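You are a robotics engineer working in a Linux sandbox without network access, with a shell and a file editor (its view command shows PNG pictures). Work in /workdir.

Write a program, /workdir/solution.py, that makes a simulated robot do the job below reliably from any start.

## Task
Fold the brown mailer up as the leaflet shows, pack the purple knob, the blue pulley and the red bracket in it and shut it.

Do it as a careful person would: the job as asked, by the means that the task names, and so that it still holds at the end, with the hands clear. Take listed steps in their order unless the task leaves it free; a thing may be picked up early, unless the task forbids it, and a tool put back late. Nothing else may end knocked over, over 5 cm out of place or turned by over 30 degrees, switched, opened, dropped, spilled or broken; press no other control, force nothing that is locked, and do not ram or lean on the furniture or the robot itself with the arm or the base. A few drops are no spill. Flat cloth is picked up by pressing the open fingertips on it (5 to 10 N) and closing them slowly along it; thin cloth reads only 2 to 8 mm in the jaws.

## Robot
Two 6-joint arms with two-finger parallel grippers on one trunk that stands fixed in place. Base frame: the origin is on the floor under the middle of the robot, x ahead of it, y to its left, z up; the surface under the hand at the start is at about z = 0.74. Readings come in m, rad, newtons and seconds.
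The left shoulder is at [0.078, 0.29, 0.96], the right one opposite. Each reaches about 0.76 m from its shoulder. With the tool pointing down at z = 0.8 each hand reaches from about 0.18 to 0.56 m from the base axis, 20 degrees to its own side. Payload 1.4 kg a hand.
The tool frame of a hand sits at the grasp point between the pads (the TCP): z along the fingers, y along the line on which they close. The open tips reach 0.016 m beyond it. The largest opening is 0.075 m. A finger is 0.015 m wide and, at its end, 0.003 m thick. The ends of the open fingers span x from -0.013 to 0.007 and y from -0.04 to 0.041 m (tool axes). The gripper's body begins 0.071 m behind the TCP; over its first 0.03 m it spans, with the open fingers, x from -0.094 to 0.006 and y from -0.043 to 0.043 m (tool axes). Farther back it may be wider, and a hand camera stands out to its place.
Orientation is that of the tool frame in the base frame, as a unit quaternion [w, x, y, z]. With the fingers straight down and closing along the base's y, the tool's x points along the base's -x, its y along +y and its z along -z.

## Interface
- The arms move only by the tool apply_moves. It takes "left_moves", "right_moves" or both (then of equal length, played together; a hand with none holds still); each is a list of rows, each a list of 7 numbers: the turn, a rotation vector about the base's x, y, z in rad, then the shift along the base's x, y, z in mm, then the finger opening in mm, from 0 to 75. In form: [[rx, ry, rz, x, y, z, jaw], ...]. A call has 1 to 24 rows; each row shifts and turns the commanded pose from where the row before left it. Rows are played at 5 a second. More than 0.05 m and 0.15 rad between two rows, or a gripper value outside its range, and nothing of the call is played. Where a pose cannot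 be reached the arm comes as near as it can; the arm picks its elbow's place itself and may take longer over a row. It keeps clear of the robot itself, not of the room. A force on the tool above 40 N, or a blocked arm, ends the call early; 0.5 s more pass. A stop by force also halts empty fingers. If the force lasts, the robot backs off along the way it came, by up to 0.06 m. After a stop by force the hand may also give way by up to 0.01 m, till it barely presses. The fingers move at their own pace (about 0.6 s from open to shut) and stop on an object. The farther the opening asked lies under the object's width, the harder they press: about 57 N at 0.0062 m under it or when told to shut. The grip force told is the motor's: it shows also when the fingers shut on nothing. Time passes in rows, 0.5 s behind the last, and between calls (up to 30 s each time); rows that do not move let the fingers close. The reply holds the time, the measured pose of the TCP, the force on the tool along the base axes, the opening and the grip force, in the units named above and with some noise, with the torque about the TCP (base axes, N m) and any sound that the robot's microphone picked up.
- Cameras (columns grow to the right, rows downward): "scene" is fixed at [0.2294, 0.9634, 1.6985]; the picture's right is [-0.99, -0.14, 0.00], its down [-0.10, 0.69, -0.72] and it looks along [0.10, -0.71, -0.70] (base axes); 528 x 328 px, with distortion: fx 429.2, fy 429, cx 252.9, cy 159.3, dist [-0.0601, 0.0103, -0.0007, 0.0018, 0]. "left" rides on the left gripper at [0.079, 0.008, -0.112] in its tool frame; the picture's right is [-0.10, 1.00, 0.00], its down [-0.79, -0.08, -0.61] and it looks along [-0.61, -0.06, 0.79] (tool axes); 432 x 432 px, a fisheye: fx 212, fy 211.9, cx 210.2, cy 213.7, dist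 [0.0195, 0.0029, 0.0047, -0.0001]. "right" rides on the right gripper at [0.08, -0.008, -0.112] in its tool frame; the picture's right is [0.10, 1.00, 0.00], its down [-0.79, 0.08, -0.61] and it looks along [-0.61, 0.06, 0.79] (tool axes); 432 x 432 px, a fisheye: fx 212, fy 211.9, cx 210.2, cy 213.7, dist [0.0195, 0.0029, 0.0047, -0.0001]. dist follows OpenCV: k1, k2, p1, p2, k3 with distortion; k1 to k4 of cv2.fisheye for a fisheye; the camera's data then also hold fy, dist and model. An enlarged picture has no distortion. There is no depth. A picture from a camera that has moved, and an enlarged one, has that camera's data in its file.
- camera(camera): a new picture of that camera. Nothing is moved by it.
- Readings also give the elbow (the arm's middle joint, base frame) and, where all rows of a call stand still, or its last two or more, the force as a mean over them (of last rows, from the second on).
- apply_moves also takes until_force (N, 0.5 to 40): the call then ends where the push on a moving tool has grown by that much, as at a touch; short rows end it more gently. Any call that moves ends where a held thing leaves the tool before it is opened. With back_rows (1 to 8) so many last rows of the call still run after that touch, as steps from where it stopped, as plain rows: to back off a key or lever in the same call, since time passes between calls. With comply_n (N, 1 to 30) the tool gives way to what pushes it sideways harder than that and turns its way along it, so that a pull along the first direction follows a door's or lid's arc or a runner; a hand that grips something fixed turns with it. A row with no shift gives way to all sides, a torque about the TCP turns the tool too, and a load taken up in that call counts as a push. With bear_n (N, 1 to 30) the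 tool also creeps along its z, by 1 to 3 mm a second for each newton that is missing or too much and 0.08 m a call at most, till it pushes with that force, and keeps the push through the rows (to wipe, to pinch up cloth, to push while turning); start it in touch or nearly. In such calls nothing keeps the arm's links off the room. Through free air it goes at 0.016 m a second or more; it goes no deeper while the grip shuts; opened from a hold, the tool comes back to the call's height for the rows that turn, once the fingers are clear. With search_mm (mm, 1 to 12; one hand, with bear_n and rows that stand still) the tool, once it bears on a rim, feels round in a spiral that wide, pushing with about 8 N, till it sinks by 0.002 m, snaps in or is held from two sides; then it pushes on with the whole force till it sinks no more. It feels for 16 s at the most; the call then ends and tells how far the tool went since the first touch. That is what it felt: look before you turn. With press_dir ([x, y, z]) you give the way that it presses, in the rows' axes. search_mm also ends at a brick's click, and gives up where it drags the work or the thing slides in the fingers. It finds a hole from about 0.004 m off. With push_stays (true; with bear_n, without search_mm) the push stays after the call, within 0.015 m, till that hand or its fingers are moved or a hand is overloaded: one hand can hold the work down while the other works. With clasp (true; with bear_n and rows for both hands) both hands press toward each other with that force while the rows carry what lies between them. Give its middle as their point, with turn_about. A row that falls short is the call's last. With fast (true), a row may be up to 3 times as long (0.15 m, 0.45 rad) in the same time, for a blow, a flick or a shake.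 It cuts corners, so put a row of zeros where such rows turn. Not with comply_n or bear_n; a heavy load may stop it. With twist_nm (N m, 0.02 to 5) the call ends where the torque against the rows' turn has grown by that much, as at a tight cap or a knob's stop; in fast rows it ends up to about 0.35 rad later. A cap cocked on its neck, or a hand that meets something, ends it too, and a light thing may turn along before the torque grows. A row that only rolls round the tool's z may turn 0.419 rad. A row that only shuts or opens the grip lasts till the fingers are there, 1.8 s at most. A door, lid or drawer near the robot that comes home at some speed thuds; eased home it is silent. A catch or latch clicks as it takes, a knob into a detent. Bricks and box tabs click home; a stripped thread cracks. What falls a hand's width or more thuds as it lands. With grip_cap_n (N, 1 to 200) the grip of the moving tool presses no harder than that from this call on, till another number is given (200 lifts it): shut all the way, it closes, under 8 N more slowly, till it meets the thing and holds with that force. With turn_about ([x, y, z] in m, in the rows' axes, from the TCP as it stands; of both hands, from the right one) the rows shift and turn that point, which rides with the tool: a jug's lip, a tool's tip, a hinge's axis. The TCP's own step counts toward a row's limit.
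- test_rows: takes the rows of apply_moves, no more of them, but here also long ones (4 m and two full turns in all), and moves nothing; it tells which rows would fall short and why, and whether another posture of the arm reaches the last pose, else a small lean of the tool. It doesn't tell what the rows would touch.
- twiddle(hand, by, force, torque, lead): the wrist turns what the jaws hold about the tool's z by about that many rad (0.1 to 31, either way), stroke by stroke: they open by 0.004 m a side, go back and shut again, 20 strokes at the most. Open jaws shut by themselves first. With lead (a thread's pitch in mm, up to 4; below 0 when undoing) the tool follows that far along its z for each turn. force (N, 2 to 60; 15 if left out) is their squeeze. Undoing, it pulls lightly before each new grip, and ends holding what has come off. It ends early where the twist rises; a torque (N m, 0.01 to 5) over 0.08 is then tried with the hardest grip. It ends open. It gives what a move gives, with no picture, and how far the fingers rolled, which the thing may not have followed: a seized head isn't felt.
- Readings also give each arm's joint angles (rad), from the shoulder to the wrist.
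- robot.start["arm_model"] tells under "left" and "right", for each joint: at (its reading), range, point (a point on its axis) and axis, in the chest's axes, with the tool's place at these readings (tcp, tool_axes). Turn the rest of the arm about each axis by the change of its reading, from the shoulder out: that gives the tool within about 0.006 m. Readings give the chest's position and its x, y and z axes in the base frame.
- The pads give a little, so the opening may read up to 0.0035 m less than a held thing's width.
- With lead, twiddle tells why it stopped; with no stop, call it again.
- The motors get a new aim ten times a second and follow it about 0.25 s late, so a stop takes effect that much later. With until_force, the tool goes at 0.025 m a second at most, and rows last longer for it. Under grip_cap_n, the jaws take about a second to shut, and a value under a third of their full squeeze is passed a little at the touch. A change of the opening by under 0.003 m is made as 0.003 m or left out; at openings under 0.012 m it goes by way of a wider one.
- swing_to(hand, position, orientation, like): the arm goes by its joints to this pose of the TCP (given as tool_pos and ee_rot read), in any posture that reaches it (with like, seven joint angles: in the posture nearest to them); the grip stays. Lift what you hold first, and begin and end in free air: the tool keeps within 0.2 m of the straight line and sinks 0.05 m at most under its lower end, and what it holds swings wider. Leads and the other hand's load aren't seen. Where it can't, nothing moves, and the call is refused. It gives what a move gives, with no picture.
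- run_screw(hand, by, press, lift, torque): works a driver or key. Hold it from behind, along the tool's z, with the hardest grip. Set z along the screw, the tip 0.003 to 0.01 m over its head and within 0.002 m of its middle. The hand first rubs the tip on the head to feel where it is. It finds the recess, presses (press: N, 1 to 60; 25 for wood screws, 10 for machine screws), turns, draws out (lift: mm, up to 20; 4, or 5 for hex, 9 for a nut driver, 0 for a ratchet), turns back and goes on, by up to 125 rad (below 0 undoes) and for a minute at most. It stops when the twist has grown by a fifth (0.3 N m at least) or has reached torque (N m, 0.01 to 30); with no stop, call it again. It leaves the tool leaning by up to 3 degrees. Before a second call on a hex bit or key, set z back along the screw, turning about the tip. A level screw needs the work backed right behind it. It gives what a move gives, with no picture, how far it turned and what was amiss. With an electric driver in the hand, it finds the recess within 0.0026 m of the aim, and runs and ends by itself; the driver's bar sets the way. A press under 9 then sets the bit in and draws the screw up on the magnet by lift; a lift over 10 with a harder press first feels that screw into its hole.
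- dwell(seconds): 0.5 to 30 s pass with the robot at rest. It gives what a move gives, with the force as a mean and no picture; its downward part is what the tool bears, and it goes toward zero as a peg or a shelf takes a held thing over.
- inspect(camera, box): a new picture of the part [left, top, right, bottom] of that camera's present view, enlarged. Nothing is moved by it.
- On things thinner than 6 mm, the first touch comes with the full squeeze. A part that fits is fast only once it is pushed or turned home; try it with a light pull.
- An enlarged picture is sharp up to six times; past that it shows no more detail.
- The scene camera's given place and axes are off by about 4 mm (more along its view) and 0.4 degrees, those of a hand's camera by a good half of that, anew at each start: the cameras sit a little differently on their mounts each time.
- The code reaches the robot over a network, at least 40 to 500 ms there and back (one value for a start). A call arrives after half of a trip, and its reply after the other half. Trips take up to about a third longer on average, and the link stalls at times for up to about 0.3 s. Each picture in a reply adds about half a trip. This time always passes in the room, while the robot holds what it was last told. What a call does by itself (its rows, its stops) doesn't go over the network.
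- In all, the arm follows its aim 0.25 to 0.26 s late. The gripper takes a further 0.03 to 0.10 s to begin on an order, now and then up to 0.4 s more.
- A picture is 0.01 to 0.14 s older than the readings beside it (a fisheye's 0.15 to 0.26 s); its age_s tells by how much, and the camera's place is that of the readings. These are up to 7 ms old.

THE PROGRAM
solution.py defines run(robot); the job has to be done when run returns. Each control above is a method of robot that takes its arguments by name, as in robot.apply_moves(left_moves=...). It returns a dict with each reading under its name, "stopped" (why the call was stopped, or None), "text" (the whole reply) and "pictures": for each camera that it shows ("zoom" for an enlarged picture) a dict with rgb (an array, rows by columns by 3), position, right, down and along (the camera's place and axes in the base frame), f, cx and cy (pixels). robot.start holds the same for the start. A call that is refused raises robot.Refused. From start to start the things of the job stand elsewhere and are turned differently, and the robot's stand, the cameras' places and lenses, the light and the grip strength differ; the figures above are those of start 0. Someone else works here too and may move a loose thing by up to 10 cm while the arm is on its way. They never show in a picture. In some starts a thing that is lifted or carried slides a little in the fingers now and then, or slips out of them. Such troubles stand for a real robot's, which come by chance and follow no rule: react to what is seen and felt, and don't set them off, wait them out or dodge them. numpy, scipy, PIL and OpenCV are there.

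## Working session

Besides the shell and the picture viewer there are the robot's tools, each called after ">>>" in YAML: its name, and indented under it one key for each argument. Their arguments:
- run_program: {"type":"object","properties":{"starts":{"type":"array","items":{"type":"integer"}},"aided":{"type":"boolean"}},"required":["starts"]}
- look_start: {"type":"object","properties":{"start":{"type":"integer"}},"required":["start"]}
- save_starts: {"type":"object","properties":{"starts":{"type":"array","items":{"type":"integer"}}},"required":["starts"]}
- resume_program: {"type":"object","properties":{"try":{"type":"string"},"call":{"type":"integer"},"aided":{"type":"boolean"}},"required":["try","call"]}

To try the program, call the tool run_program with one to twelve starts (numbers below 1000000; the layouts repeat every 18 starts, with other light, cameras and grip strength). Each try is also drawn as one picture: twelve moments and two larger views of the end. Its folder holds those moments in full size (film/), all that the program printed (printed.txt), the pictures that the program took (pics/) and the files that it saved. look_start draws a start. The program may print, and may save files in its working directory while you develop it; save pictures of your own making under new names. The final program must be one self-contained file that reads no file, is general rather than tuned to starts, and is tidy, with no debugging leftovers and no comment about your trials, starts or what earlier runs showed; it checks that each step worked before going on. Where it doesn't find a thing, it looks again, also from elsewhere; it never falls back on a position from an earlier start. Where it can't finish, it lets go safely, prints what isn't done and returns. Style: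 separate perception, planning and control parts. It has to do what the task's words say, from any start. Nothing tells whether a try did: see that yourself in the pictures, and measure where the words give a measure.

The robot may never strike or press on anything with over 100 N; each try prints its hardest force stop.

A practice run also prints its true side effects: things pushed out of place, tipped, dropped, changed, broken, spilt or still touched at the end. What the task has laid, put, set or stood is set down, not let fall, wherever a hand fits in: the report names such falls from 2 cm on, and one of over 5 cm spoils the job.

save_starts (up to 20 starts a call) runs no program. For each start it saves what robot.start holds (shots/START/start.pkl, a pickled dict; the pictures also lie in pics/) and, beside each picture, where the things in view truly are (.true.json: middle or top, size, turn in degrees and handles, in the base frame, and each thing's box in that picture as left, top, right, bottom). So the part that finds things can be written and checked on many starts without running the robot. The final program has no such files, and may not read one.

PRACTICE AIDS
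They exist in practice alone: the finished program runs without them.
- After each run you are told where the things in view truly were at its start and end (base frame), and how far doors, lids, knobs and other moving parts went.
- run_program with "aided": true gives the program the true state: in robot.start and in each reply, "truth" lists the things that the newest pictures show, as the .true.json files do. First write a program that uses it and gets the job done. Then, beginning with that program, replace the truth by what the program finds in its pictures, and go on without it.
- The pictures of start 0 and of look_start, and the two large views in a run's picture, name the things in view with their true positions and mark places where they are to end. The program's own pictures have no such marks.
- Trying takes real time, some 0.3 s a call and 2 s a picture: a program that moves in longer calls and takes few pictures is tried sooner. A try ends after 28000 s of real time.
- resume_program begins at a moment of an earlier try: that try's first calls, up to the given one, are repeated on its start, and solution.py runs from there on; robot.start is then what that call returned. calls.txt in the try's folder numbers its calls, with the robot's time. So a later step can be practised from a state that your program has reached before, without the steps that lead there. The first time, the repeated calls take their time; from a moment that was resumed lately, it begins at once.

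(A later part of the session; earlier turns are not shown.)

```bash
cd /workdir && cat src/4_control.py src/6_bench.py
```

```text
# ======================================================================================
# Control
# ======================================================================================

NO_PUSH = (0.0, 0.0, 0.0)
ROWS_PER_CALL = 24
FULL_GRIP = 200

# What a hand grips, the opening that it read and, for a part, the tool's height while it stands on the table.
Hold = namedtuple("Hold", "thing width height")
# The joints at an aim, the way in which they last turned and how far beyond them they are sent.
Order = namedtuple("Order", "joints travel lead jaw")


def down(force):
    return np.array([0.0, 0.0, -force])


@dataclass(frozen=True)
class Aim:
    """A true pose of the tool, its opening, the force that its tip exerts and the mm per row on the way there."""
    pose: np.ndarray
    jaw: float = 0.0
    push: np.ndarray = field(default_factory=lambda: np.zeros(3))
    step: float = 30.0

    def but(self, **changes):
        return replace(self, **changes)

    def eased(self):
        return replace(self, push=np.zeros(3))

    def backed_off(self, distance, step=25):
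        return Aim(self.pose @ shift(z=-distance), self.jaw, step=step)

    def rows_to(self, goal):
        needs = (np.linalg.norm(goal.pose[:3, 3] - self.pose[:3, 3]) / goal.step,
                 np.linalg.norm(turn_between(self.pose, goal.pose)) / 0.11,
                 np.linalg.norm(goal.push - self.push) / 6, abs(goal.jaw - self.jaw) / 25)
        return max(1, int(np.ceil(max(needs))))

    def towards(self, goal, share):
        return Aim(blend(self.pose, goal.pose, share), self.jaw + share * (goal.jaw - self.jaw),
                   self.push + share * (goal.push - self.push), goal.step)


def read_pose(reply, name):
    w, *axis = reply[name + "_ee_rot"]
    turn = unit(axis) * 2 * np.arctan2(np.linalg.norm(axis), w)
    return make_pose(rotation(turn), 1000 * np.array(reply[name + "_tool_pos"]))


class Hand:
    """One arm's readings and aims. Its joints are springs with friction, so the order lies beyond the aim."""

    STIFFNESS = np.array([80, 80, 80, 10, 10, 10.0])
    FRICTION_LAG = np.radians([0.35, 0.8, 0.8, 0.6, 0.45, 0.45])
    LONGEST_LEAD = 115.0  # beyond this the robot takes the arm to be blocked

    def __init__(self, name, start):
        self.name = name
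        self.side = 1 if name == "left" else -1
        self.kinematics = Kinematics(start["arm_model"][name], 1000 * np.array(start["chest position"]))
        self.arm = Arm(self.kinematics, inverse(read_pose(start, name)) @ given_pose(start["pictures"][name]))
        self.gains = grey_gains(start["pictures"][name])
        self.hold = None
        self.astray = False
        self.read(start)
        self.commanded = self.read_pose
        self.rest_here(self.width)

    def own(self, panel):
        """The name of this hand's panel of a pair."""
        return panel if self.side > 0 else panel + "_r"

    def own_folds(self, **angles):
        return {self.own(crease): angle for crease, angle in angles.items()}

    def read(self, reply):
        self.read_pose = read_pose(reply, self.name)
        self.joints = self.kinematics.solve(self.read_pose, np.array(reply[self.name + "_joint angles"])[Kinematics.JOINTS])[0]
        self.width = 1000 * reply[self.name + "_grip_width"]

    def rest_here(self, jaw):
        self.aim = Aim(self.tool(), min(jaw, 75.0))
        self.order = Order(self.joints, np.zeros(6), np.zeros(6), self.aim.jaw)

    def tool(self):
        return self.arm.tool(self.joints)

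    def tip_error(self):
        return transform(self.tool(), [0, 0, TIP]) - transform(self.aim.pose, [0, 0, TIP])

    def is_off_aim(self):
        """Whether the fingertips are caught, or have missed what they were to push on."""
        return np.linalg.norm(self.tip_error()) > 16

    def learn(self, camera_pose):
        misses = self.arm.learn(self.joints, camera_pose)
        self.aim = self.aim.but(pose=self.arm.tool(self.order.joints))
        return misses

    def orders(self, path):
        joints = settled = self.order.joints
        travel, orders = self.order.travel, []
        for aim in path:
            joints, miss, _ = self.arm.solve(aim.pose, joints)
            if miss > (3 if aim.step < 30 else 30):
                raise Setback(f"the {self.name} arm cannot reach its aim")
            turning = np.abs(joints - settled) > np.radians(0.12)
            travel = np.where(turning, np.sign(joints - settled), 0.8 * travel)
            settled = np.where(turning, joints, settled)
            jacobian = self.kinematics.tip_jacobian(joints)
            spring = aim.push @ jacobian / 1000 / self.STIFFNESS
            spring *= min(1, self.LONGEST_LEAD / max(np.linalg.norm(jacobian @ spring), 1))
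            orders.append(Order(joints, travel, self.FRICTION_LAG * travel + spring, aim.jaw))
        return orders

    def command(self, order):
        return self.kinematics.forward(np.clip(order.joints + order.lead, *self.kinematics.limits.T))

    def rows(self, orders, clipped=True):
        """The rows that give these orders, and the commanded pose after each."""
        rows, poses, now = [], [], self.commanded
        for order in orders:
            pose = self.command(order)
            turn, step = turn_between(now, pose), pose[:3, 3] - now[:3, 3]
            share = 1 / max(1, np.linalg.norm(turn) / 0.148, np.linalg.norm(step) / 49.5) if clipped else 1
            now = make_pose(rotation(share * turn) @ now[:3, :3], now[:3, 3] + share * step)
            rows.append([float(number) for number in (*(share * turn), *(share * step), np.clip(order.jaw, 0, 75))])
            poses.append(now)
        return rows, poses


class Driver:
    """Plays aims on the robot and takes its pictures."""

    def __init__(self, robot):
        self.robot = robot
        self.hands = (Hand("left", robot.start), Hand("right", robot.start))
        self.grip = FULL_GRIP
        self.clicks = 0
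        self.progress = 0.0  # the share of the last move that was played

    def move(self, aims, wait=0, grip=FULL_GRIP):
        """Leads each hand through its list of aims; lists of equal length keep in step. Then waits some rows.

        A lighter grip holds only for the hands that have aims.
        """
        paths = self._paths(aims, wait)
        length, done, restarts, self.progress = len(next(iter(paths.values()))), 0, 0, 0.0
        orders = {hand: hand.orders(paths[hand]) if hand in paths else [hand.order] * length
                  for hand in (self.hands if grip == FULL_GRIP else paths)}
        while done < length:
            done, stop = self._play(orders, done, grip)
            self.progress = done / length
            for hand, sequence in orders.items():
                hand.order = sequence[done - 1]
            for hand, path in paths.items():
                hand.aim = path[done - 1]
            if stop:
                self._after_stop(stop, restarts)
                restarts += 1
                done = min(done, length - 1)
            self._check_holds()

    def is_clear(self, hand, aims):
        """Whether the robot finds this way within its reach and clear of its own body."""
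        try:
            orders = hand.orders(self._paths({hand: aims}, 0)[hand])
        except Setback:
            return False
        stride = -(-len(orders) // ROWS_PER_CALL)
        rows = hand.rows(orders[::-stride][::-1], clipped=False)[0]
        return "fall short" not in self.robot.test_rows(**{hand.name + "_moves": rows})["text"]

    def dwell(self, seconds):
        self._read(self.robot.dwell(seconds=seconds))
        self._check_holds()

    def restate(self, hand):
        """After a stop the robot's command is known only roughly; a swing to it, in free air, sets it exactly."""
        turn = rotation_vector(hand.commanded)
        angle = np.linalg.norm(turn)
        self._read(self.robot.swing_to(hand=hand.name, position=(hand.commanded[:3, 3] / 1000).tolist(),
                                       orientation=np.r_[np.cos(angle / 2), np.sin(angle / 2) * unit(turn)].tolist(),
                                       like=np.insert(hand.joints, 2, 0).tolist()))
        hand.astray = False

    def picture(self, hand):
        """A picture from a hand's camera, at the camera's true pose."""
        return Picture(self.robot.camera(camera=hand.name)["pictures"][hand.name], hand.arm.camera(hand.joints), hand.gains)

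    def scene_picture(self):
        return Picture(self.robot.camera(camera="scene")["pictures"]["scene"])

    @staticmethod
    def _paths(aims, wait):
        counts = {hand: [start.rows_to(goal) for start, goal in zip([hand.aim] + goals, goals)]
                  for hand, goals in aims.items()}
        if len({len(goals) for goals in aims.values()}) == 1:
            counts = dict.fromkeys(aims, np.max(list(counts.values()), 0))
        paths = {hand: [start.towards(goal, (row + 1) / count)
                        for start, goal, count in zip([hand.aim] + goals, goals, counts[hand]) for row in range(count)]
                 for hand, goals in aims.items()}
        length = max(map(len, paths.values())) + wait
        return {hand: path + path[-1:] * (length - len(path)) for hand, path in paths.items()}

    def _plan(self, orders, start):
        """Each hand's rows and poses for one call. Where the leads would seem to be out of reach, the pushes are eased."""
        for _ in range(5):
            plans = {hand: hand.rows(sequence[start:start + ROWS_PER_CALL]) for hand, sequence in orders.items()}
            moves = {hand.name + "_moves": rows for hand, (rows, _) in plans.items()}
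            verdict = self.robot.test_rows(**moves)["text"]
            shortfall = re.search(r"fall short: rows? (\d+)", verdict)
            if not shortfall:
                break
            first = start + max(int(shortfall.group(1)) - 2, 0)
            for sequence in orders.values():
                sequence[first:] = [order._replace(lead=0.75 * order.lead) for order in sequence[first:]]
        if "would meet" in verdict:
            raise Setback("an arm would meet the robot or the other arm")
        return moves, {hand: poses for hand, (_, poses) in plans.items()}

    def _play(self, orders, start, grip):
        """Plays one call; returns how many of the orders are done, and why the call ended early if it did."""
        moves, poses = self._plan(orders, start)
        reply = self.robot.apply_moves(**moves, **({} if grip == self.grip else {"grip_cap_n": grip}))
        self.grip = grip
        self._read(reply)
        stop = reply["stopped"] or "; ".join(re.findall(r"\w+ hand out of reach.*", reply["text"]))
        row = re.search(r"row (\d+)", stop)
        played = int(row.group(1)) if row else len(next(iter(poses.values())))
        for hand in self.hands:
            if reply["stopped"] or hand.name + " hand out of reach" in stop:
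                hand.commanded, hand.astray = hand.read_pose, True
            elif hand in poses:
                hand.commanded = poses[hand][played - 1]
        return start + played, stop

    def _read(self, reply):
        for hand in self.hands:
            hand.read(reply)
        self.clicks += str(reply.get("heard", "")).count("click")

    def _after_stop(self, stop, restarts):
        """A move goes on after a row that fell short, and after card has sprung away from closing jaws."""
        if restarts >= 4 or not re.search("out of reach|left the tool", stop):
            for hand in self.hands:
                hand.rest_here(hand.aim.jaw)
            raise Setback(stop)

    def _check_holds(self):
        for hand in self.hands:
            if hand.hold and hand.width < hand.hold.width / 2:
                hand.hold = None
                raise Setback(f"the {hand.name} hand lost its hold")


# ======================================================================================
# The bench: looking and moving with a belief of where things are
# ======================================================================================

LOOKOUT = viewing((-110, 260, 260), (20, 0, 80))
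PAST_WING = viewing((-120, 50, 300), (30, 75, 90))
ONE_CARD = (1.3, 4.0)
DOUBLE_WALL = (6.5, 10.5)
A_PART = (12, 49)


class Bench:
    """The robot at its work, and what it believes of the mailer and the parts."""

    def __init__(self, robot):
        self.driver = Driver(robot)
        self.hands = self.driver.hands
        self.box = Box(on_table(325, 50))
        self.parts = {}
        self.mat = TableMap()
        self.unsure, self.settled, self.farthest = set(), set(), {}

    def other(self, hand):
        return self.hands[hand.side > 0]

    def reach(self, hand):
        return Reach(hand, self.box.pose)

    def move(self, aims, wait=0, pose=None, grip=FULL_GRIP, **folds):
        """Moves the hands; the mailer is expected to take this pose and these folds."""
        self.unsure.update(folds)
        try:
            self.driver.move(aims, wait, grip)
        except Setback:
            if pose is not None:
                self.expect(blend(self.box.pose, pose, self.driver.progress))
            raise
        self.expect(pose, **folds)

    def expect(self, pose=None, **folds):
        self.box = Box(self.box.pose if pose is None else pose, {**self.box.folds, **folds})
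        self.unsure.update(folds)
        self.farthest.update({crease: max(angle, self.farthest.get(crease, 0)) for crease, angle in folds.items()})

    def settle(self, **folds):
        """These creases are locked and need no more looking at."""
        self.expect(**folds)
        self.settled.update(folds)

    def confirm_hold(self, hand, thing, widths):
        if not widths[0] < hand.width < widths[1]:
            raise Setback(f"the {hand.name} hand missed the {thing}: it closed to {hand.width:.1f} mm")
        hand.hold = Hold(thing, hand.width, hand.tool()[2, 3] if thing in self.parts else None)

    def release(self, hand, jaw=30, distance=60):
        hand.hold = None
        opened = hand.aim.eased().but(jaw=jaw)
        self.move({hand: [hand.aim.eased(), opened, opened, opened.backed_off(distance)]})

    def withdraw(self):
        """Lowers what the hands hold to the table, lets go and draws both hands back."""
        def drop(hand):
            if hand.hold is None:
                return 0
            if hand.hold.height:
                return hand.aim.pose[2, 3] - hand.hold.height
            return min(transform(self.box.pose, (u, 0, 0))[2] for u in (-BACK_U, BACK_U)) - TABLE

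        lowered = {hand: Aim(shift(z=-max(0, drop(hand))) @ hand.aim.pose, hand.aim.jaw, step=10) for hand in self.hands}
        opened = {hand: aim.but(jaw=np.clip(hand.width + 12, 30, 75)) for hand, aim in lowered.items()}
        holders = [hand for hand in self.hands if hand.hold]
        for hand in holders:
            hand.hold = None
        for group in ([hand for hand in self.hands if hand not in holders], holders):
            if group:
                self.move({hand: [lowered[hand], opened[hand], opened[hand], opened[hand].backed_off(70)] for hand in group})

    def come_forward(self, hand):
        """A hand that is behind the raised lid goes round its wing."""
        reach = Reach(hand, laid_flat(self.box.pose))
        u, v, z = reach.local(hand.aim.pose)[:3, 3]
        if u > 30 and self.box["back"] > 25:
            aside = reach.beside(hand.aim, (0, max(0, 270 - v), max(0, 150 - z)))
            self.move({hand: [aside, reach.beside(beside_box(hand, self.box.pose, aside.jaw), (0, 25, 45))]})

    def take_stock(self):
        """With no hand on it, the card may have sprung back by over a third, and slid."""
        loose = [crease for crease in self.farthest if crease not in self.settled]
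        self.expect(**{crease: min(self.box[crease], 90) for crease in loose})
        sprung = self.box.folded(**{crease: min(self.box[crease], max(0.62 * (self.farthest[crease] - 11), 0)) for crease in loose})
        for hand in self.hands:
            self.come_forward(hand)
        self.look_out(self.hands, others=[sprung, sprung.placed(sprung.pose @ shift(x=22))])

    def look(self, hands, spread=ON_TABLE, others=()):
        """Takes pictures from where these hands are and fits the mailer to them, from the belief and from other guesses."""
        pictures = [self.driver.picture(hand) for hand in hands]
        guesses = [box.placed(laid_flat(box.pose)) if spread == ON_TABLE else box for box in (self.box, *others)]
        held = {"front" for hand in self.hands if hand.hold and hand.hold.thing == "front wall"}
        creases = [crease for crease in PANELS if crease in self.box.folds and crease not in self.settled | held]
        sighting = max((refit_box(pictures, guess, spread, creases, [crease for crease in creases if crease in self.unsure])
                        for guess in guesses), key=merit_of)
        if not convincing(sighting):
            raise Setback("the mailer is not to be made out")
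        self.box, self.unsure = sighting.box, set()
        if spread == ON_TABLE:
            self.box = self.box.placed(laid_flat(self.box.pose))

    def look_out(self, hands, view=LOOKOUT, others=()):
        """Looks at the mailer from above its sides."""
        self.move({hand: [Reach(hand, within_reach(self.box.pose)).pose(view, hand.aim.jaw, step=40)] for hand in hands}, wait=1)
        for hand in hands:
            if hand.astray or np.linalg.norm(hand.tip_error()) > 8:
                self.driver.restate(hand)
        self.look(hands, others=others)


class Survey:
    """Finds the flat mailer and the parts, and calibrates both arms on the mailer's outline."""

    # The TCP's place over the mailer and the tool's attitude.
    VIEWS = (((20, 120, 120), (-10, 0, 25)), ((10, 135, 110), (-90, -10, 0)), ((30, 135, 130), (-60, -8, 44)),
             ((20, 120, 130), (-30, 8, 0)), ((50, 130, 135), (0, -25, 6)), ((20, 170, 160), (80, 0, 45)))
    FIRST_REACHES = (28, 24, 20, 16, 11, 7, 5, 3, 3)

    def __init__(self, bench):
        self.bench = bench
        self.pictures = []

    def calibrate(self):
        bench, driver = self.bench, self.bench.driver
        self.find_blank()
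        centre = self.centre_of_views()
        for hand in bench.hands:
            hand.arm.sightings.clear()
        self.pictures, misses = [], {}
        bench.move({hand: [Reach(hand, centre).pose(make_pose(TOOL_DOWN, (0, 170, 210)), 75, step=40)] for hand in bench.hands})
        for place, angles in self.VIEWS:
            view = make_pose(attitude(*angles), place)
            bench.move({hand: [Reach(hand, centre).pose(view, 75, step=40)] for hand in bench.hands}, wait=2)
            for hand in bench.hands:
                picture = driver.picture(hand)
                seen = self.sight_blank(picture, (60, 60, 16))
                if seen:
                    picture.pose = bench.box.pose @ inverse(seen.pose) @ picture.pose
                    misses[hand] = hand.learn(picture.pose)
                    self.pictures.append(picture)
        for hand in bench.hands:
            if len(misses.get(hand, [])) > 4 and misses[hand].max() > 6:
                misses[hand] = hand.arm.forget_worst()
            if len(misses.get(hand, [])) < 4 or misses[hand].max() > 6:
                raise Setback("the pictures of the flat mailer disagree")
        for picture in self.pictures:
            bench.mat.mark_bare_mat(picture)
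        for polygon in OUTLINE.polygons(bench.box):
            bench.mat.mark_hull(polygon, grow=1)

    def centre_of_views(self):
        """Where both arms will work, as far as the mailer is still seen well from there."""
        middle = self.bench.box.pose[:2, 3] + (30, 0)
        offset = np.clip(middle, (330, -60), (405, 100)) - middle
        return on_table(*middle + offset / max(1, np.linalg.norm(offset) / 90))

    def sight_blank(self, picture, spans):
        """The flat mailer where a hand's picture shows it, or None."""
        for searched in (False, True):
            guess = search_box([picture], self.bench.box, spans, (30, 30, 16)) if searched else self.bench.box
            sighting = fit_box([picture], guess, UNCALIBRATED, reaches=self.FIRST_REACHES)
            if sighting.hits >= 75 and sighting.agreement >= 0.72:
                return sighting.box
        return None

    def find_blank(self):
        """The scene camera places the mailer best, where a hand's camera bears it out."""
        bench, spans = self.bench, (150, 300, 48)
        bench.box = Box(on_table(325, 50))
        scene = bench.driver.scene_picture()
        from_scene = fit_box([scene], search_box([scene], bench.box, spans, (30, 30, 16)), reaches=(12, 8, 5, 3, 3))
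        from_hand = next(filter(None, (self.sight_blank(bench.driver.picture(hand), spans) for hand in bench.hands)), None)
        if convincing(from_scene) and (not from_hand or np.linalg.norm((from_hand.pose - from_scene.box.pose)[:3, 3]) < 70):
            bench.box = Box(laid_flat(from_scene.box.pose))
        elif from_hand:
            bench.box = Box(laid_flat(from_hand.pose))
        else:
            raise Setback("the flat mailer is not in sight")

    def find_parts(self):
        for part in PARTS:
            pose = find_part(self.pictures, part, SEVERAL_SIGHTINGS)
            self.bench.parts[part.name] = self.search_part(part) if pose is None else pose
            self.bench.mat.mark_hull(transform(self.bench.parts[part.name], part.hull), grow=2)

    def search_part(self, part):
        """Looks over the table from one place after another."""
        bench, pictures = self.bench, []
        for hand in bench.hands:
            bench.come_forward(hand)
        for x, y, yaw in ((330, 230, 0), (330, 330, 40), (300, 200, -50), (260, 330, 70)):
            bench.move({hand: [Reach(hand, on_table(0, 0)).pose(make_pose(attitude(yaw), (x, y, 250)), 75, step=40)]
                        for hand in bench.hands})
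            pictures += [bench.driver.picture(hand) for hand in bench.hands]
            pose = find_part(pictures, part, SEVERAL_SIGHTINGS)
            if pose is not None:
                return pose
        raise Setback(f"the {part.name} is not in sight")
```

```bash
cd /workdir && sed -n 1,420p src/7_steps.py
```

```text
# ======================================================================================
# The steps of the job
# ======================================================================================


class LongWalls:
    """One hand steers the lid by a wing; the other holds the floor, creases the back wall and takes the front wall."""

    LIFT = 120

    def __init__(self, bench, hand, place):
        self.bench, self.hand, self.helper, self.place = bench, hand, bench.other(hand), place
        self.grip = WingGrip(hand)

    def steer(self, back, wing=0, lid=0, twist=30, frame=None, **options):
        return self.grip.aim(self.bench.box.pose if frame is None else frame, back, wing, twist, lid, **options)

    def take_wing(self):
        self.grip = WingGrip(self.hand)
        if self.bench.box["back"] < 25:
            self.pry_wing()
        else:
            self.pinch_raised_wing()
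        self.bench.confirm_hold(self.hand, "wing", ONE_CARD)

    def pry_wing(self):
        """Pries the flat wing up by its edge, slips a finger under it and pinches it."""
        bench, hand, helper, grip = self.bench, self.hand, self.helper, self.grip
        before = bench.box.pose
        bench.move({hand: [bench.reach(hand).beside(grip.pry(before, 150, 100), (-45, 0, 0), 40)],
                    helper: [bench.reach(helper).beside(pressing_lid(helper, before)[0], (-15, 50, 80), 40)]}, wait=1)
        bench.look(bench.hands)
        frame = bench.box.pose
        if not near(frame, before, 25, 10):
            raise Setback("the mailer has been moved")

        def edge(*spot, **options):
            return grip.pry(frame, *spot, **options)

        holding = pressing_lid(helper, frame)
        bench.move({hand: [edge(145, 15), edge(145, 0, step=8), edge(145, 0, down(5))], helper: holding}, back=0)
        if bench.box[hand.own("wing")] < 9:
            seat = [edge(138, 0, (0, -3, -5)), edge(135, 0, (0, -6, -5)), edge(135, 0, (0, -9, -4)), edge(135, 0, (0, -9.5, -3))]
            arc = [edge(WING_V - 1 + 49 * cosd(angle), 49 * sind(angle), (0, -9.5, 0), 4) for angle in (4, 10, 20, 31, 42)]
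            aims = seat + arc + [edge(128, 33), edge(146, 30)]
            bench.move({hand: aims, helper: [holding[-1].but(push=holding[-1].push - 0.4 * aim.push * (1, 1, 0)) for aim in aims]},
                       **hand.own_folds(wing=17))
        pinch = grip.pinch(frame)
        bench.move({hand: [edge(148, 25), grip.fork(frame, 152, 25, step=30), grip.fork(frame, 144, 2), grip.fork(frame, 143, 2, down(2)),
                           grip.fork(frame, 130, 2, (0, -3, -1), 5), grip.fork(frame, 119, 7, (0, -2, 0), 5),
                           pinch.but(jaw=8, step=5), pinch]}, wait=3, **hand.own_folds(wing=35))

    def pinch_raised_wing(self):
        bench, hand, box = self.bench, self.hand, self.bench.box
        astride = self.grip.raising(Room(bench.mat), [box.pose], box["back"], box[hand.own("wing")], box["lid"])[0].but(jaw=44)
        off = astride.backed_off(55)
        bench.move({hand: [bench.reach(hand).beside(off, (-30, 20, 50)), off, astride, astride.but(jaw=10), astride.but(jaw=0)]}, wait=3)

    def bring_to_place(self):
        """Raises the lid clear of what stands behind it and slides the mailer to where both hands reach it well."""
        bench, hand, helper, room = self.bench, self.hand, self.helper, Room(self.bench.mat)
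        self.take_wing()
        start, on_floor = bench.box.pose, pressing_floor(helper, bench.box.pose)
        bench.move({helper: [helper.aim.eased(), bench.reach(helper).beside(helper.aim, (0, 0, 25))] + on_floor})
        top = highest_back(helper, start)
        rising = [self.grip.raising(room, [start], back)[0] for back in np.linspace(20, top, 6)
                  if back > min(bench.box["back"], top - 1)]
        carrying, wing = self.grip.raising(room, [blend(start, self.place, share) for share in (0, 0.5, 1)], 55, 20)
        bench.move({hand: rising}, back=top - 6, lid=6, **hand.own_folds(wing=10))
        bench.driver.dwell(8)
        bench.move({hand: [self.grip.raising(room, [start], (top + 55) / 2)[0], carrying]},
                   wait=2, back=50, lid=5, **hand.own_folds(wing=wing))
        bench.move({helper: [on_floor[1], bench.reach(helper).beside(on_floor[1], (10, 50, 110))]})
        for _ in range(3):
            grip = inverse(bench.box.pose) @ hand.aim.pose
            way = [shift(z=3) @ blend(bench.box.pose, self.place, share) for share in (0.1, 0.5, 0.9)] + [self.place]
            bench.move({hand: [Aim(pose @ grip, step=12) for pose in way],
                        helper: [Reach(helper, self.place).pose(LOOKOUT, step=40)]}, wait=2, pose=self.place)
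            bench.look([helper], SLIGHTLY_RAISED)
            bench.expect(laid_flat(bench.box.pose))
            if near(bench.box.pose, self.place, 15, 5):
                self.grip.refit(bench.box.pose, 55, wing)
                return
        raise Setback("the mailer does not follow the hand")

    def crease_back(self):
        """Card springs back by almost half, so the wall is folded right over and pressed."""
        bench, hand, helper = self.bench, self.hand, self.helper
        reach = bench.reach(helper)
        turn = attitude(-30, -22, 25)
        on_floor = pressing(helper, bench.box.pose, -30, 0, turn, 17)
        bench.move({helper: [reach.tip((-50, 40, 100), turn)] + on_floor})
        bench.move({hand: [self.steer(75, 12, twist=25), self.steer(94, 4, push=down(3))]}, back=94, **hand.own_folds(wing=4))
        bench.move({hand: [self.steer(96, 4, push=down(6))],
                    helper: [on_floor[1], reach.tip((-42, 0, 22), turn), reach.tip((-70, 40, 60), turn),
                             reach.tip((-100, 190, 120), attitude(-40, -15, 30))]})
        turn = attitude(-55, 0, 22)
        bench.move({hand: [self.steer(back, 0, lid, push=down(6)) for back, lid in ((110, -2), (124, -4), (138, -6))],
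                    helper: [reach.tip((-40, 240, 120), turn), reach.tip((45, 220, 90), turn)]},
                   back=133, **hand.own_folds(wing=0))

        def on_wall(back, force, gap=0):
            spot = transform(panel_pose("back", {"back": back}), [BACK_U + 49, 30, -gap]) + [4 * sind(back), 0, 0]
            return reach.tip(spot, turn, push=force * np.array([-sind(back + 6), 0, cosd(back + 6)]), step=30 if gap else 8)

        bench.move({helper: [reach.tip((42, 130, 70), turn), on_wall(135, 0, 16), on_wall(136, 3)]})
        for back, force in ((141, 7), (145, 11), (149, 15), (153, 19)):
            bench.move({helper: [on_wall(back, force)], hand: [self.steer(back, -2, -6, push=(0.35 * force, 0, -4))]},
                       wait=6, back=back - 6)
        # Meanwhile the wing is bent back: if it stayed bent from the prying, it would catch the side flap.
        bench.move({hand: [self.steer(153, -22, -6).but(push=hand.aim.push)]})
        bench.driver.dwell(8)
        bench.move({hand: [self.steer(142, 0, -6, push=down(5))],
                    helper: [on_wall(146, 0), on_wall(140, 0, 25), reach.tip((36, 130, 70), turn), reach.tip((30, 230, 100), turn)]},
                   back=136, lid=-3, back_ear=-24, back_ear_r=-24)
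        bench.move({hand: [self.steer(125, 0, -4, push=down(4)), self.steer(105, 0, -3, push=down(2)), self.steer(90, 2, -1)],
                    helper: [reach.tip((-60, 250, 160), turn)]}, back=90)
        bench.look_out([helper])
        self.grip.refit(bench.box.pose, 90, 2)

    def fold_front(self):
        """The flat front wall can only be taken in the air; both hands fold it up as they set the mailer down."""
        bench, hand, helper = self.bench, self.hand, self.helper
        if not hand.hold:
            self.take_wing()
        start = bench.box.pose
        air = shift(-10, 15 * hand.side, self.LIFT) @ self.place @ make_pose(rot_z(18 * hand.side))
        bench.move({hand: [self.steer(78, 5, frame=shift(z=20) @ start), self.steer(69, 7, frame=shift(z=50) @ start),
                           self.steer(60, 8, frame=air, step=20)],
                    helper: [Reach(helper, air).pose(viewing((-170, 270, 150), (0, 0, 40)), 46, step=40)]},
                   wait=2, pose=shift(z=-12) @ air @ tilt(10), back=70)
        bench.look([helper], IN_THE_AIR)
        level = self.fork_front()
        grip = FrontGrip(helper)
        offset, steering, folding = inverse(air) @ level, [], []
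        for share in np.r_[np.linspace(0, 1, 15)[1:-2], np.linspace(0.89, 1, 5)]:
            frame = blend(air, shift(z=self.LIFT) @ self.place, ramp(share, 0.3, 0.9))
            frame = shift(z=-self.LIFT * ramp(share, 0.3, 1)) @ frame
            steering.append(self.steer(60 + 24 * share, 8 - 5 * share, frame=frame, step=40))
            frame = frame @ blend(offset, np.eye(4), min(1, 1.5 * share)) @ tilt(26 * (1 - share))
            folding.append(grip.aim(frame, np.interp(share, [0, 0.3, 0.8], [14, 50, 90]), step=40))
        bench.move({hand: steering, helper: folding}, pose=self.place, back=84, front=90)
        # In lightly shut jaws the card can turn, so that the floor comes to lie flat.
        bench.move({hand: [self.steer(84, -10, push=down(3))], helper: [folding[-1].but(push=down(7))]},
                   wait=8, grip=8, **hand.own_folds(wing=0))
        bench.release(hand)

    def fork_front(self):
        """Takes the front wall between the open jaws; returns the mailer's frame without its tilt."""
        bench, helper = self.bench, self.helper
        turn = square_attitude(-90, -50, 22)

        def frames():
            level = bench.box.pose @ tilt(-np.degrees(np.arcsin(-bench.box.pose[2, 0])))
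            return level, transform(inverse(level) @ bench.box.panel("front"), [-120, FrontGrip.SPOT * helper.side, CARD / 2])

        def fork(ahead, up, step=30):
            level, edge = frames()
            tip = [edge[0] + ahead, FrontGrip.SPOT, edge[2] + up]
            return Reach(helper, level).pose(make_pose(turn, tip - turn @ PAD_MIDDLE), 46, step=step)

        bench.move({helper: [fork(-45, 60), fork(-25, 25)]})
        with suppress(Setback):  # this nearer look only refines the last one
            bench.look([helper], IN_THE_AIR)
        level, seated = frames()[0], fork(28, 0, 10)
        pinch = FrontGrip(helper).aim(level @ tilt(26), 14)
        bench.move({helper: [fork(-16, 2), seated]})
        bench.move({helper: [seated.towards(pinch, 0.7).but(jaw=40), pinch.but(jaw=12), pinch]},
                   wait=3, pose=level @ tilt(26), back=84, front=14)
        bench.confirm_hold(helper, "front wall", ONE_CARD)
        return level


class SideWall:
    """One hand folds in the ears of its side, rolls the side flap over them and locks its tabs in the floor.

    A subclass says how the other hand holds the mailer meanwhile.
    """

    # An ear's angle, and the tool's attitude at that angle.
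    EAR_ATTITUDES = {"front_ear": ((-15, 0, -2, 16), (55, 0, -17, 18), (152, 0, -22, 21)),
                     "back_ear": ((-65, 10, 6, 44), (-15, 10, -4, 44), (30, 25, -12, 44), (90, 68, -22, 41), (152, 68, -33, 41))}

    def __init__(self, bench, hand, place):
        self.bench, self.hand, self.helper, self.place = bench, hand, bench.other(hand), place
        self.clicks_before_rolling = None

    def fold(self):
        """Goes on from the state that the pictures show."""
        self.hold_mailer()
        if self.clicks_before_rolling is None:
            self.fold_ears()
            self.lift_flap()
            self.fold_ears()
        if self.angle("outer") < 80:
            self.square_walls()
            self.roll()
        else:
            self.bench.move({self.hand: [self.astride(100, 130, 44), self.astride(88, 72, 44)]})
        self.lock()

    def angle(self, crease):
        return self.bench.box[self.hand.own(crease)]

    def walls(self):
        return {crease: self.bench.box[crease] for crease in ("front", "back", "lid")}

    def fold_ear(self, ear, approach, retreat, farthest, seconds):
        """Folds an ear far over and holds it there, so that it springs back to a right angle."""
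        bench, hand, reach = self.bench, self.hand, self.bench.reach(self.hand)
        keys = np.array(self.EAR_ATTITUDES[ear], float)
        spot = (np.sign(PANELS[ear].outline[0, 0]) * (BACK_U + 30), WALL_V + 42)

        def push(angle, force=1.5):
            folds = {**self.walls(), ear: angle}
            tool = behind(ear, folds, spot, attitude(*(np.interp(angle, keys[:, 0], keys[:, k]) for k in (1, 2, 3))))
            return reach.pose(tool, push=force * panel_pose(ear, folds)[:3, 2])

        start = min(self.angle(ear), 0)
        first, last = push(start - 20, 0), push(100, 0)
        bench.move({hand: [reach.beside(first, offset) for offset in approach] + [first]})
        angles = np.linspace(start, farthest, 10)
        bench.move({hand: [push(angle) for angle in angles]})
        if hand.is_off_aim():
            way_back = [push(angle, 0) for angle in angles[::-1]] + [first] + [reach.beside(first, offset) for offset in approach[::-1]]
            bench.move({hand: way_back}, **hand.own_folds(**{ear: start}))
            return
        bench.expect(**hand.own_folds(**{ear: farthest}))
        bench.driver.dwell(seconds)
        bench.move({hand: [push(125, 0), last, reach.beside(last, retreat)]}, **hand.own_folds(**{ear: 90}))

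    def ears_are_in(self):
        return min(self.angle("front_ear"), self.angle("back_ear")) >= 70

    def fold_ears(self):
        bench = self.bench
        for _ in range(3):
            if self.ears_are_in():
                return
            if self.angle("front_ear") < 70:
                self.fold_ear("front_ear", [(0, 30, 90), (0, 10, 55)], (0, 20, 45), 152, 2)
            if self.angle("back_ear") < 70:
                self.fold_ear("back_ear", [(-70, 70, 55), (0, 70, 55)], (-5, 50, 25), 160, 7)
                if "back" not in bench.settled:
                    bench.expect(back=bench.box["back"] - 12)
            bench.look_out([self.hand])
        if not self.ears_are_in():
            raise Setback(f"the {self.hand.name} ears do not stay in")

    def low(self, v, z, step=30):
        return self.bench.reach(self.hand).tip((-32, v, z), attitude(0, -10, np.interp(v, [205, 240], [46, 34])), step=step)

    def curl(self, outer, top=0, inner=0, lean=None, jaw=0, gap=None, force=0, step=12):
        lean = np.interp(outer, [30, 60, 90], [50, 45, 30]) if lean is None else lean
        tool, jaw = curl_pose(outer, top, inner, lean, jaw, gap)
        normal = panel_pose("inner", {"outer": outer, "top": top, "inner": inner})[:3, 2]
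        return self.bench.reach(self.hand).pose(tool, jaw, force * normal, step)

    def astride(self, v, z, jaw, push=NO_PUSH, step=30):
        return self.bench.reach(self.hand).tip((-22, v, z), attitude(0, -24), jaw, push=push, step=step)

    def lift_flap(self):
        """The helper lifts the flap's edge off the table and lowers it onto a finger, which bends it up for good."""
        bench, hand, helper = self.bench, self.hand, self.helper
        if self.angle("outer") > 10:
            return
        before, (lifting, lifted, resting) = bench.box, self.lifting()
        under, curls = self.low(205, 5, 10), [self.curl(outer) for outer in (16, 21, 26, 30)]
        bench.move({hand: [self.low(215, 100), self.low(245, 45), self.low(238, 5)], helper: lifting}, pose=lifted.pose, **lifted.folds)
        bench.move({hand: [under]})
        bench.move({hand: curls, helper: lifting[-2::-1] + [resting]}, pose=before.pose, **{**before.folds, hand.own("outer"): 28})
        bench.move({hand: [self.curl(36, force=1), self.curl(46, force=1)]}, wait=3, **hand.own_folds(outer=46))
        bench.move({hand: [self.curl(30), self.curl(12), self.low(245, 10), self.low(250, 70)]}, **hand.own_folds(outer=18))
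        bench.look_out([hand])
        if self.angle("outer") < 8:
            raise Setback(f"the {hand.name} flap stays flat")

    def raise_straight_flap(self):
        bench, hand = self.bench, self.hand
        bench.move({hand: [self.low(230, 130), self.low(245, 30), self.low(235, 5), self.low(205, 5, 10), self.curl(25)]})
        bench.move({hand: [self.curl(outer, force=1) for outer in (40, 52, 64, 77, 90)]}, **hand.own_folds(outer=90))
        self.clicks_before_rolling = bench.driver.clicks
        bench.move({hand: [self.curl(90, 20, lean=28, force=2.5), self.curl(90, 45, lean=25, jaw=25, force=3),
                           self.curl(90, 68, lean=23, jaw=50, gap=20, force=3), self.curl(90, 90, lean=20, jaw=60, gap=10, force=3)]},
                   **hand.own_folds(top=90))

    def raise_curled_flap(self):
        """A flap that has been rolled before stays curled: it passes between the open jaws while one finger raises the outer wall."""
        bench, hand, reach = self.bench, self.hand, self.bench.reach(self.hand)

        def push(outer, force=0, gap=0):
            folds = {"outer": outer}
            tool = behind("outer", folds, (-22, WALL_V + 48), attitude(0, -24, 40), 74, 1, gap)
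            return reach.pose(tool, 74, force * panel_pose("outer", folds)[:3, 2], 12)

        start, top, inner = (self.angle(crease) for crease in ("outer", "top", "inner"))
        first = push(min(start, 50), gap=5)
        bench.move({hand: [reach.beside(first, (-30, 50, 90)), first.backed_off(60), first]})
        bench.move({hand: [push(outer, 2) for outer in np.linspace(start, 90, 4)]
                    + [self.curl(90, top, inner, 30, 60, 0, 1), self.curl(90, 88, 30, 12, 60, 1, 3)]}, **hand.own_folds(outer=90, top=88))

    def roll(self):
        """Turns the inner wall down, and waits for the crease of the wall's top to lose some of its spring."""
        bench, hand = self.bench, self.hand
        turning = [self.curl(90, 90, inner, lean, jaw, gap, force, 5) for inner, lean, jaw, gap, force
                   in ((15, 15, 60, 3, 3), (32, 9, 50, 0, 3), (47, 3, 40, 0, 2), (62, 0, 30, 0, 1))]
        if self.clicks_before_rolling is None:
            self.raise_straight_flap()
        else:
            self.raise_curled_flap()
            del turning[0]
        bench.move({hand: turning}, **hand.own_folds(top=90, inner=60))
        if hand.is_off_aim():
            raise Setback(f"the {hand.name} inner wall does not turn down")
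        bench.driver.dwell(9)

    def seat_tabs(self):
        """A hard pinch brings the tabs over their slots; as it eases they slide down into them."""
        bench, hand = self.bench, self.hand
        bench.move({hand: [self.astride(82.7, 22, 34), self.astride(82.7, 3, 34, step=6), self.astride(82.7, 3, 34, down(6))]}, wait=1)
        if hand.is_off_aim():
            raise Setback(f"the {hand.name} hand does not get astride of its wall")
        bench.move({hand: [self.astride(82.7, 5, 34), self.astride(87.7, 6, 20), self.astride(WALL_V, 7, 0)]}, wait=3,
                   **hand.own_folds(top=75, inner=105, front_ear=90, back_ear=90))
        if not DOUBLE_WALL[0] < hand.width < DOUBLE_WALL[1]:
            raise Setback(f"the {hand.name} inner wall did not go down: the jaws closed to {hand.width:.1f} mm")
        for grip in (3.5, 2):
            bench.move({hand: [self.astride(WALL_V, 3, 0, down(6))]}, wait=4, grip=grip)
        bench.move({hand: [self.astride(WALL_V, 5, 30)]}, wait=1, grip=bench.driver.grip)
        bench.move({hand: [self.astride(WALL_V, 73, 30)]})

    def press_top(self, u):
        reach, turn = self.bench.reach(self.hand), attitude(-65, -18, 8)
        above = reach.tip((u - 5, 93, 82), turn)
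        self.bench.move({self.hand: [above, reach.tip((u, 93, 62), turn, step=6), reach.tip((u, 93, 61), turn, push=down(19))]}, wait=5)
        self.bench.move({self.hand: [reach.tip((u, 93, 62), turn), above]})

    def lock(self):
        """Seats the tabs and presses on the wall's top, till both have clicked into their slots."""
        bench, hand = self.bench, self.hand
        for u in (-5, -5, -30, 12, -5):
            self.seat_tabs()
            self.press_top(u)
            if bench.driver.clicks >= self.clicks_before_rolling + 2:
                bench.settle(**hand.own_folds(outer=90, top=81, inner=98, front_ear=90, back_ear=90))
                return
            bench.move({hand: [self.astride(88, 72, 44)]})
        raise Setback(f"the tabs of the {hand.name} wall did not click")


class FirstSideWall(SideWall):
    """The helper holds the front wall upright; the back wall has to stand by itself."""

    def __init__(self, bench, hand, place):
        super().__init__(bench, hand, place)
        self.grip = FrontGrip(self.helper)

    def hold_mailer(self):
        bench, helper = self.bench, self.helper
        bench.settle(lid=0)
        bench.look_out([self.hand])
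        if not helper.hold:
            take_front_wall(bench, helper, FrontGrip.SPOT)
        bench.expect(front=self.grip.refit(bench.box.pose))
        front = 88 if self.angle("outer") < 10 else 90
        if not near(bench.box.pose, self.place, 12, 5):
            way = [shift(z=2) @ bench.box.pose, shift(z=2) @ self.place, self.place]
            bench.move({helper: [self.grip.aim(pose, front) for pose in way]}, pose=self.place, front=front)
            bench.look_out([self.hand])
            self.grip.refit(bench.box.pose)
        bench.move({helper: [self.grip.aim(bench.box.pose, front), self.grip.aim(bench.box.pose, front, down(12))]}, front=front)

    def lifting(self):
        """The helper's aims that lift the flap's edge, the mailer at their end and the aim that holds it down again."""
        pose = self.bench.box.pose
        self.grip.refit(pose)
        rising = [self.grip.aim(shift(z=z) @ pose, 88, step=20 if z else 5) for z in (0, 18, 35, 50)]
        return rising, Box(pose @ tilt(24), {"front": 64}), self.grip.aim(pose, 90, down(12))

    def nudge_back(self, angle):
        bench, hand, reach = self.bench, self.hand, self.bench.reach(self.hand)

        def push(back, lid=0, force=0):
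            return reach.pose(behind("lid", {"back": back, "lid": lid}, (195, 76), attitude(0, 0, 50)), push=(-force, 0, 0))

        first, last = push(bench.box["back"] - 9), push(77)
        bench.move({hand: [reach.tip((10, 210, 120), attitude(0, 0, 50)), reach.beside(first, (0, 90, 0)), first]})
        bench.move({hand: [push(angle - 6, 0, 1), push(angle, 3, 1.5)]}, wait=4, back=angle)
        bench.move({hand: [push(angle - 3), last, reach.beside(last, (0, 95, 0))]})

    def square_walls(self):
        """The flap clears the wing only while the back wall leans back a little, and the ear only while it leans no more."""
        angle = 85
        for _ in range(4):
            self.nudge_back(angle)
            self.bench.look_out([self.hand])
            if self.bench.box["back"] > 84.5:
                return
            angle += min(86.5 - self.bench.box["back"], 4)
        raise Setback("the back wall does not stay up")


class SecondSideWall(SideWall):
    """The helper holds the finished wall of the other side."""

    def hold_mailer(self):
        slide_by_wall(self.bench, self.helper, self.place)

    def lifting(self):
        pose, holding = self.bench.box.pose, self.helper.aim
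        hinge = transform(pose, (0, 98.3 * self.helper.side, CARD / 2))
        rolls = [turn_about(hinge, self.hand.side * pose[:3, 0], angle) for angle in (0, 3, 6, 9)]
        return [holding.eased().but(pose=roll @ holding.pose) for roll in rolls], Box(rolls[-1] @ pose), holding

    def square_walls(self):
        """The finished side holds them square."""


def take_front_wall(bench, hand, v):
    grip, pose, front = FrontGrip(hand, v), bench.box.pose, bench.box["front"]
```

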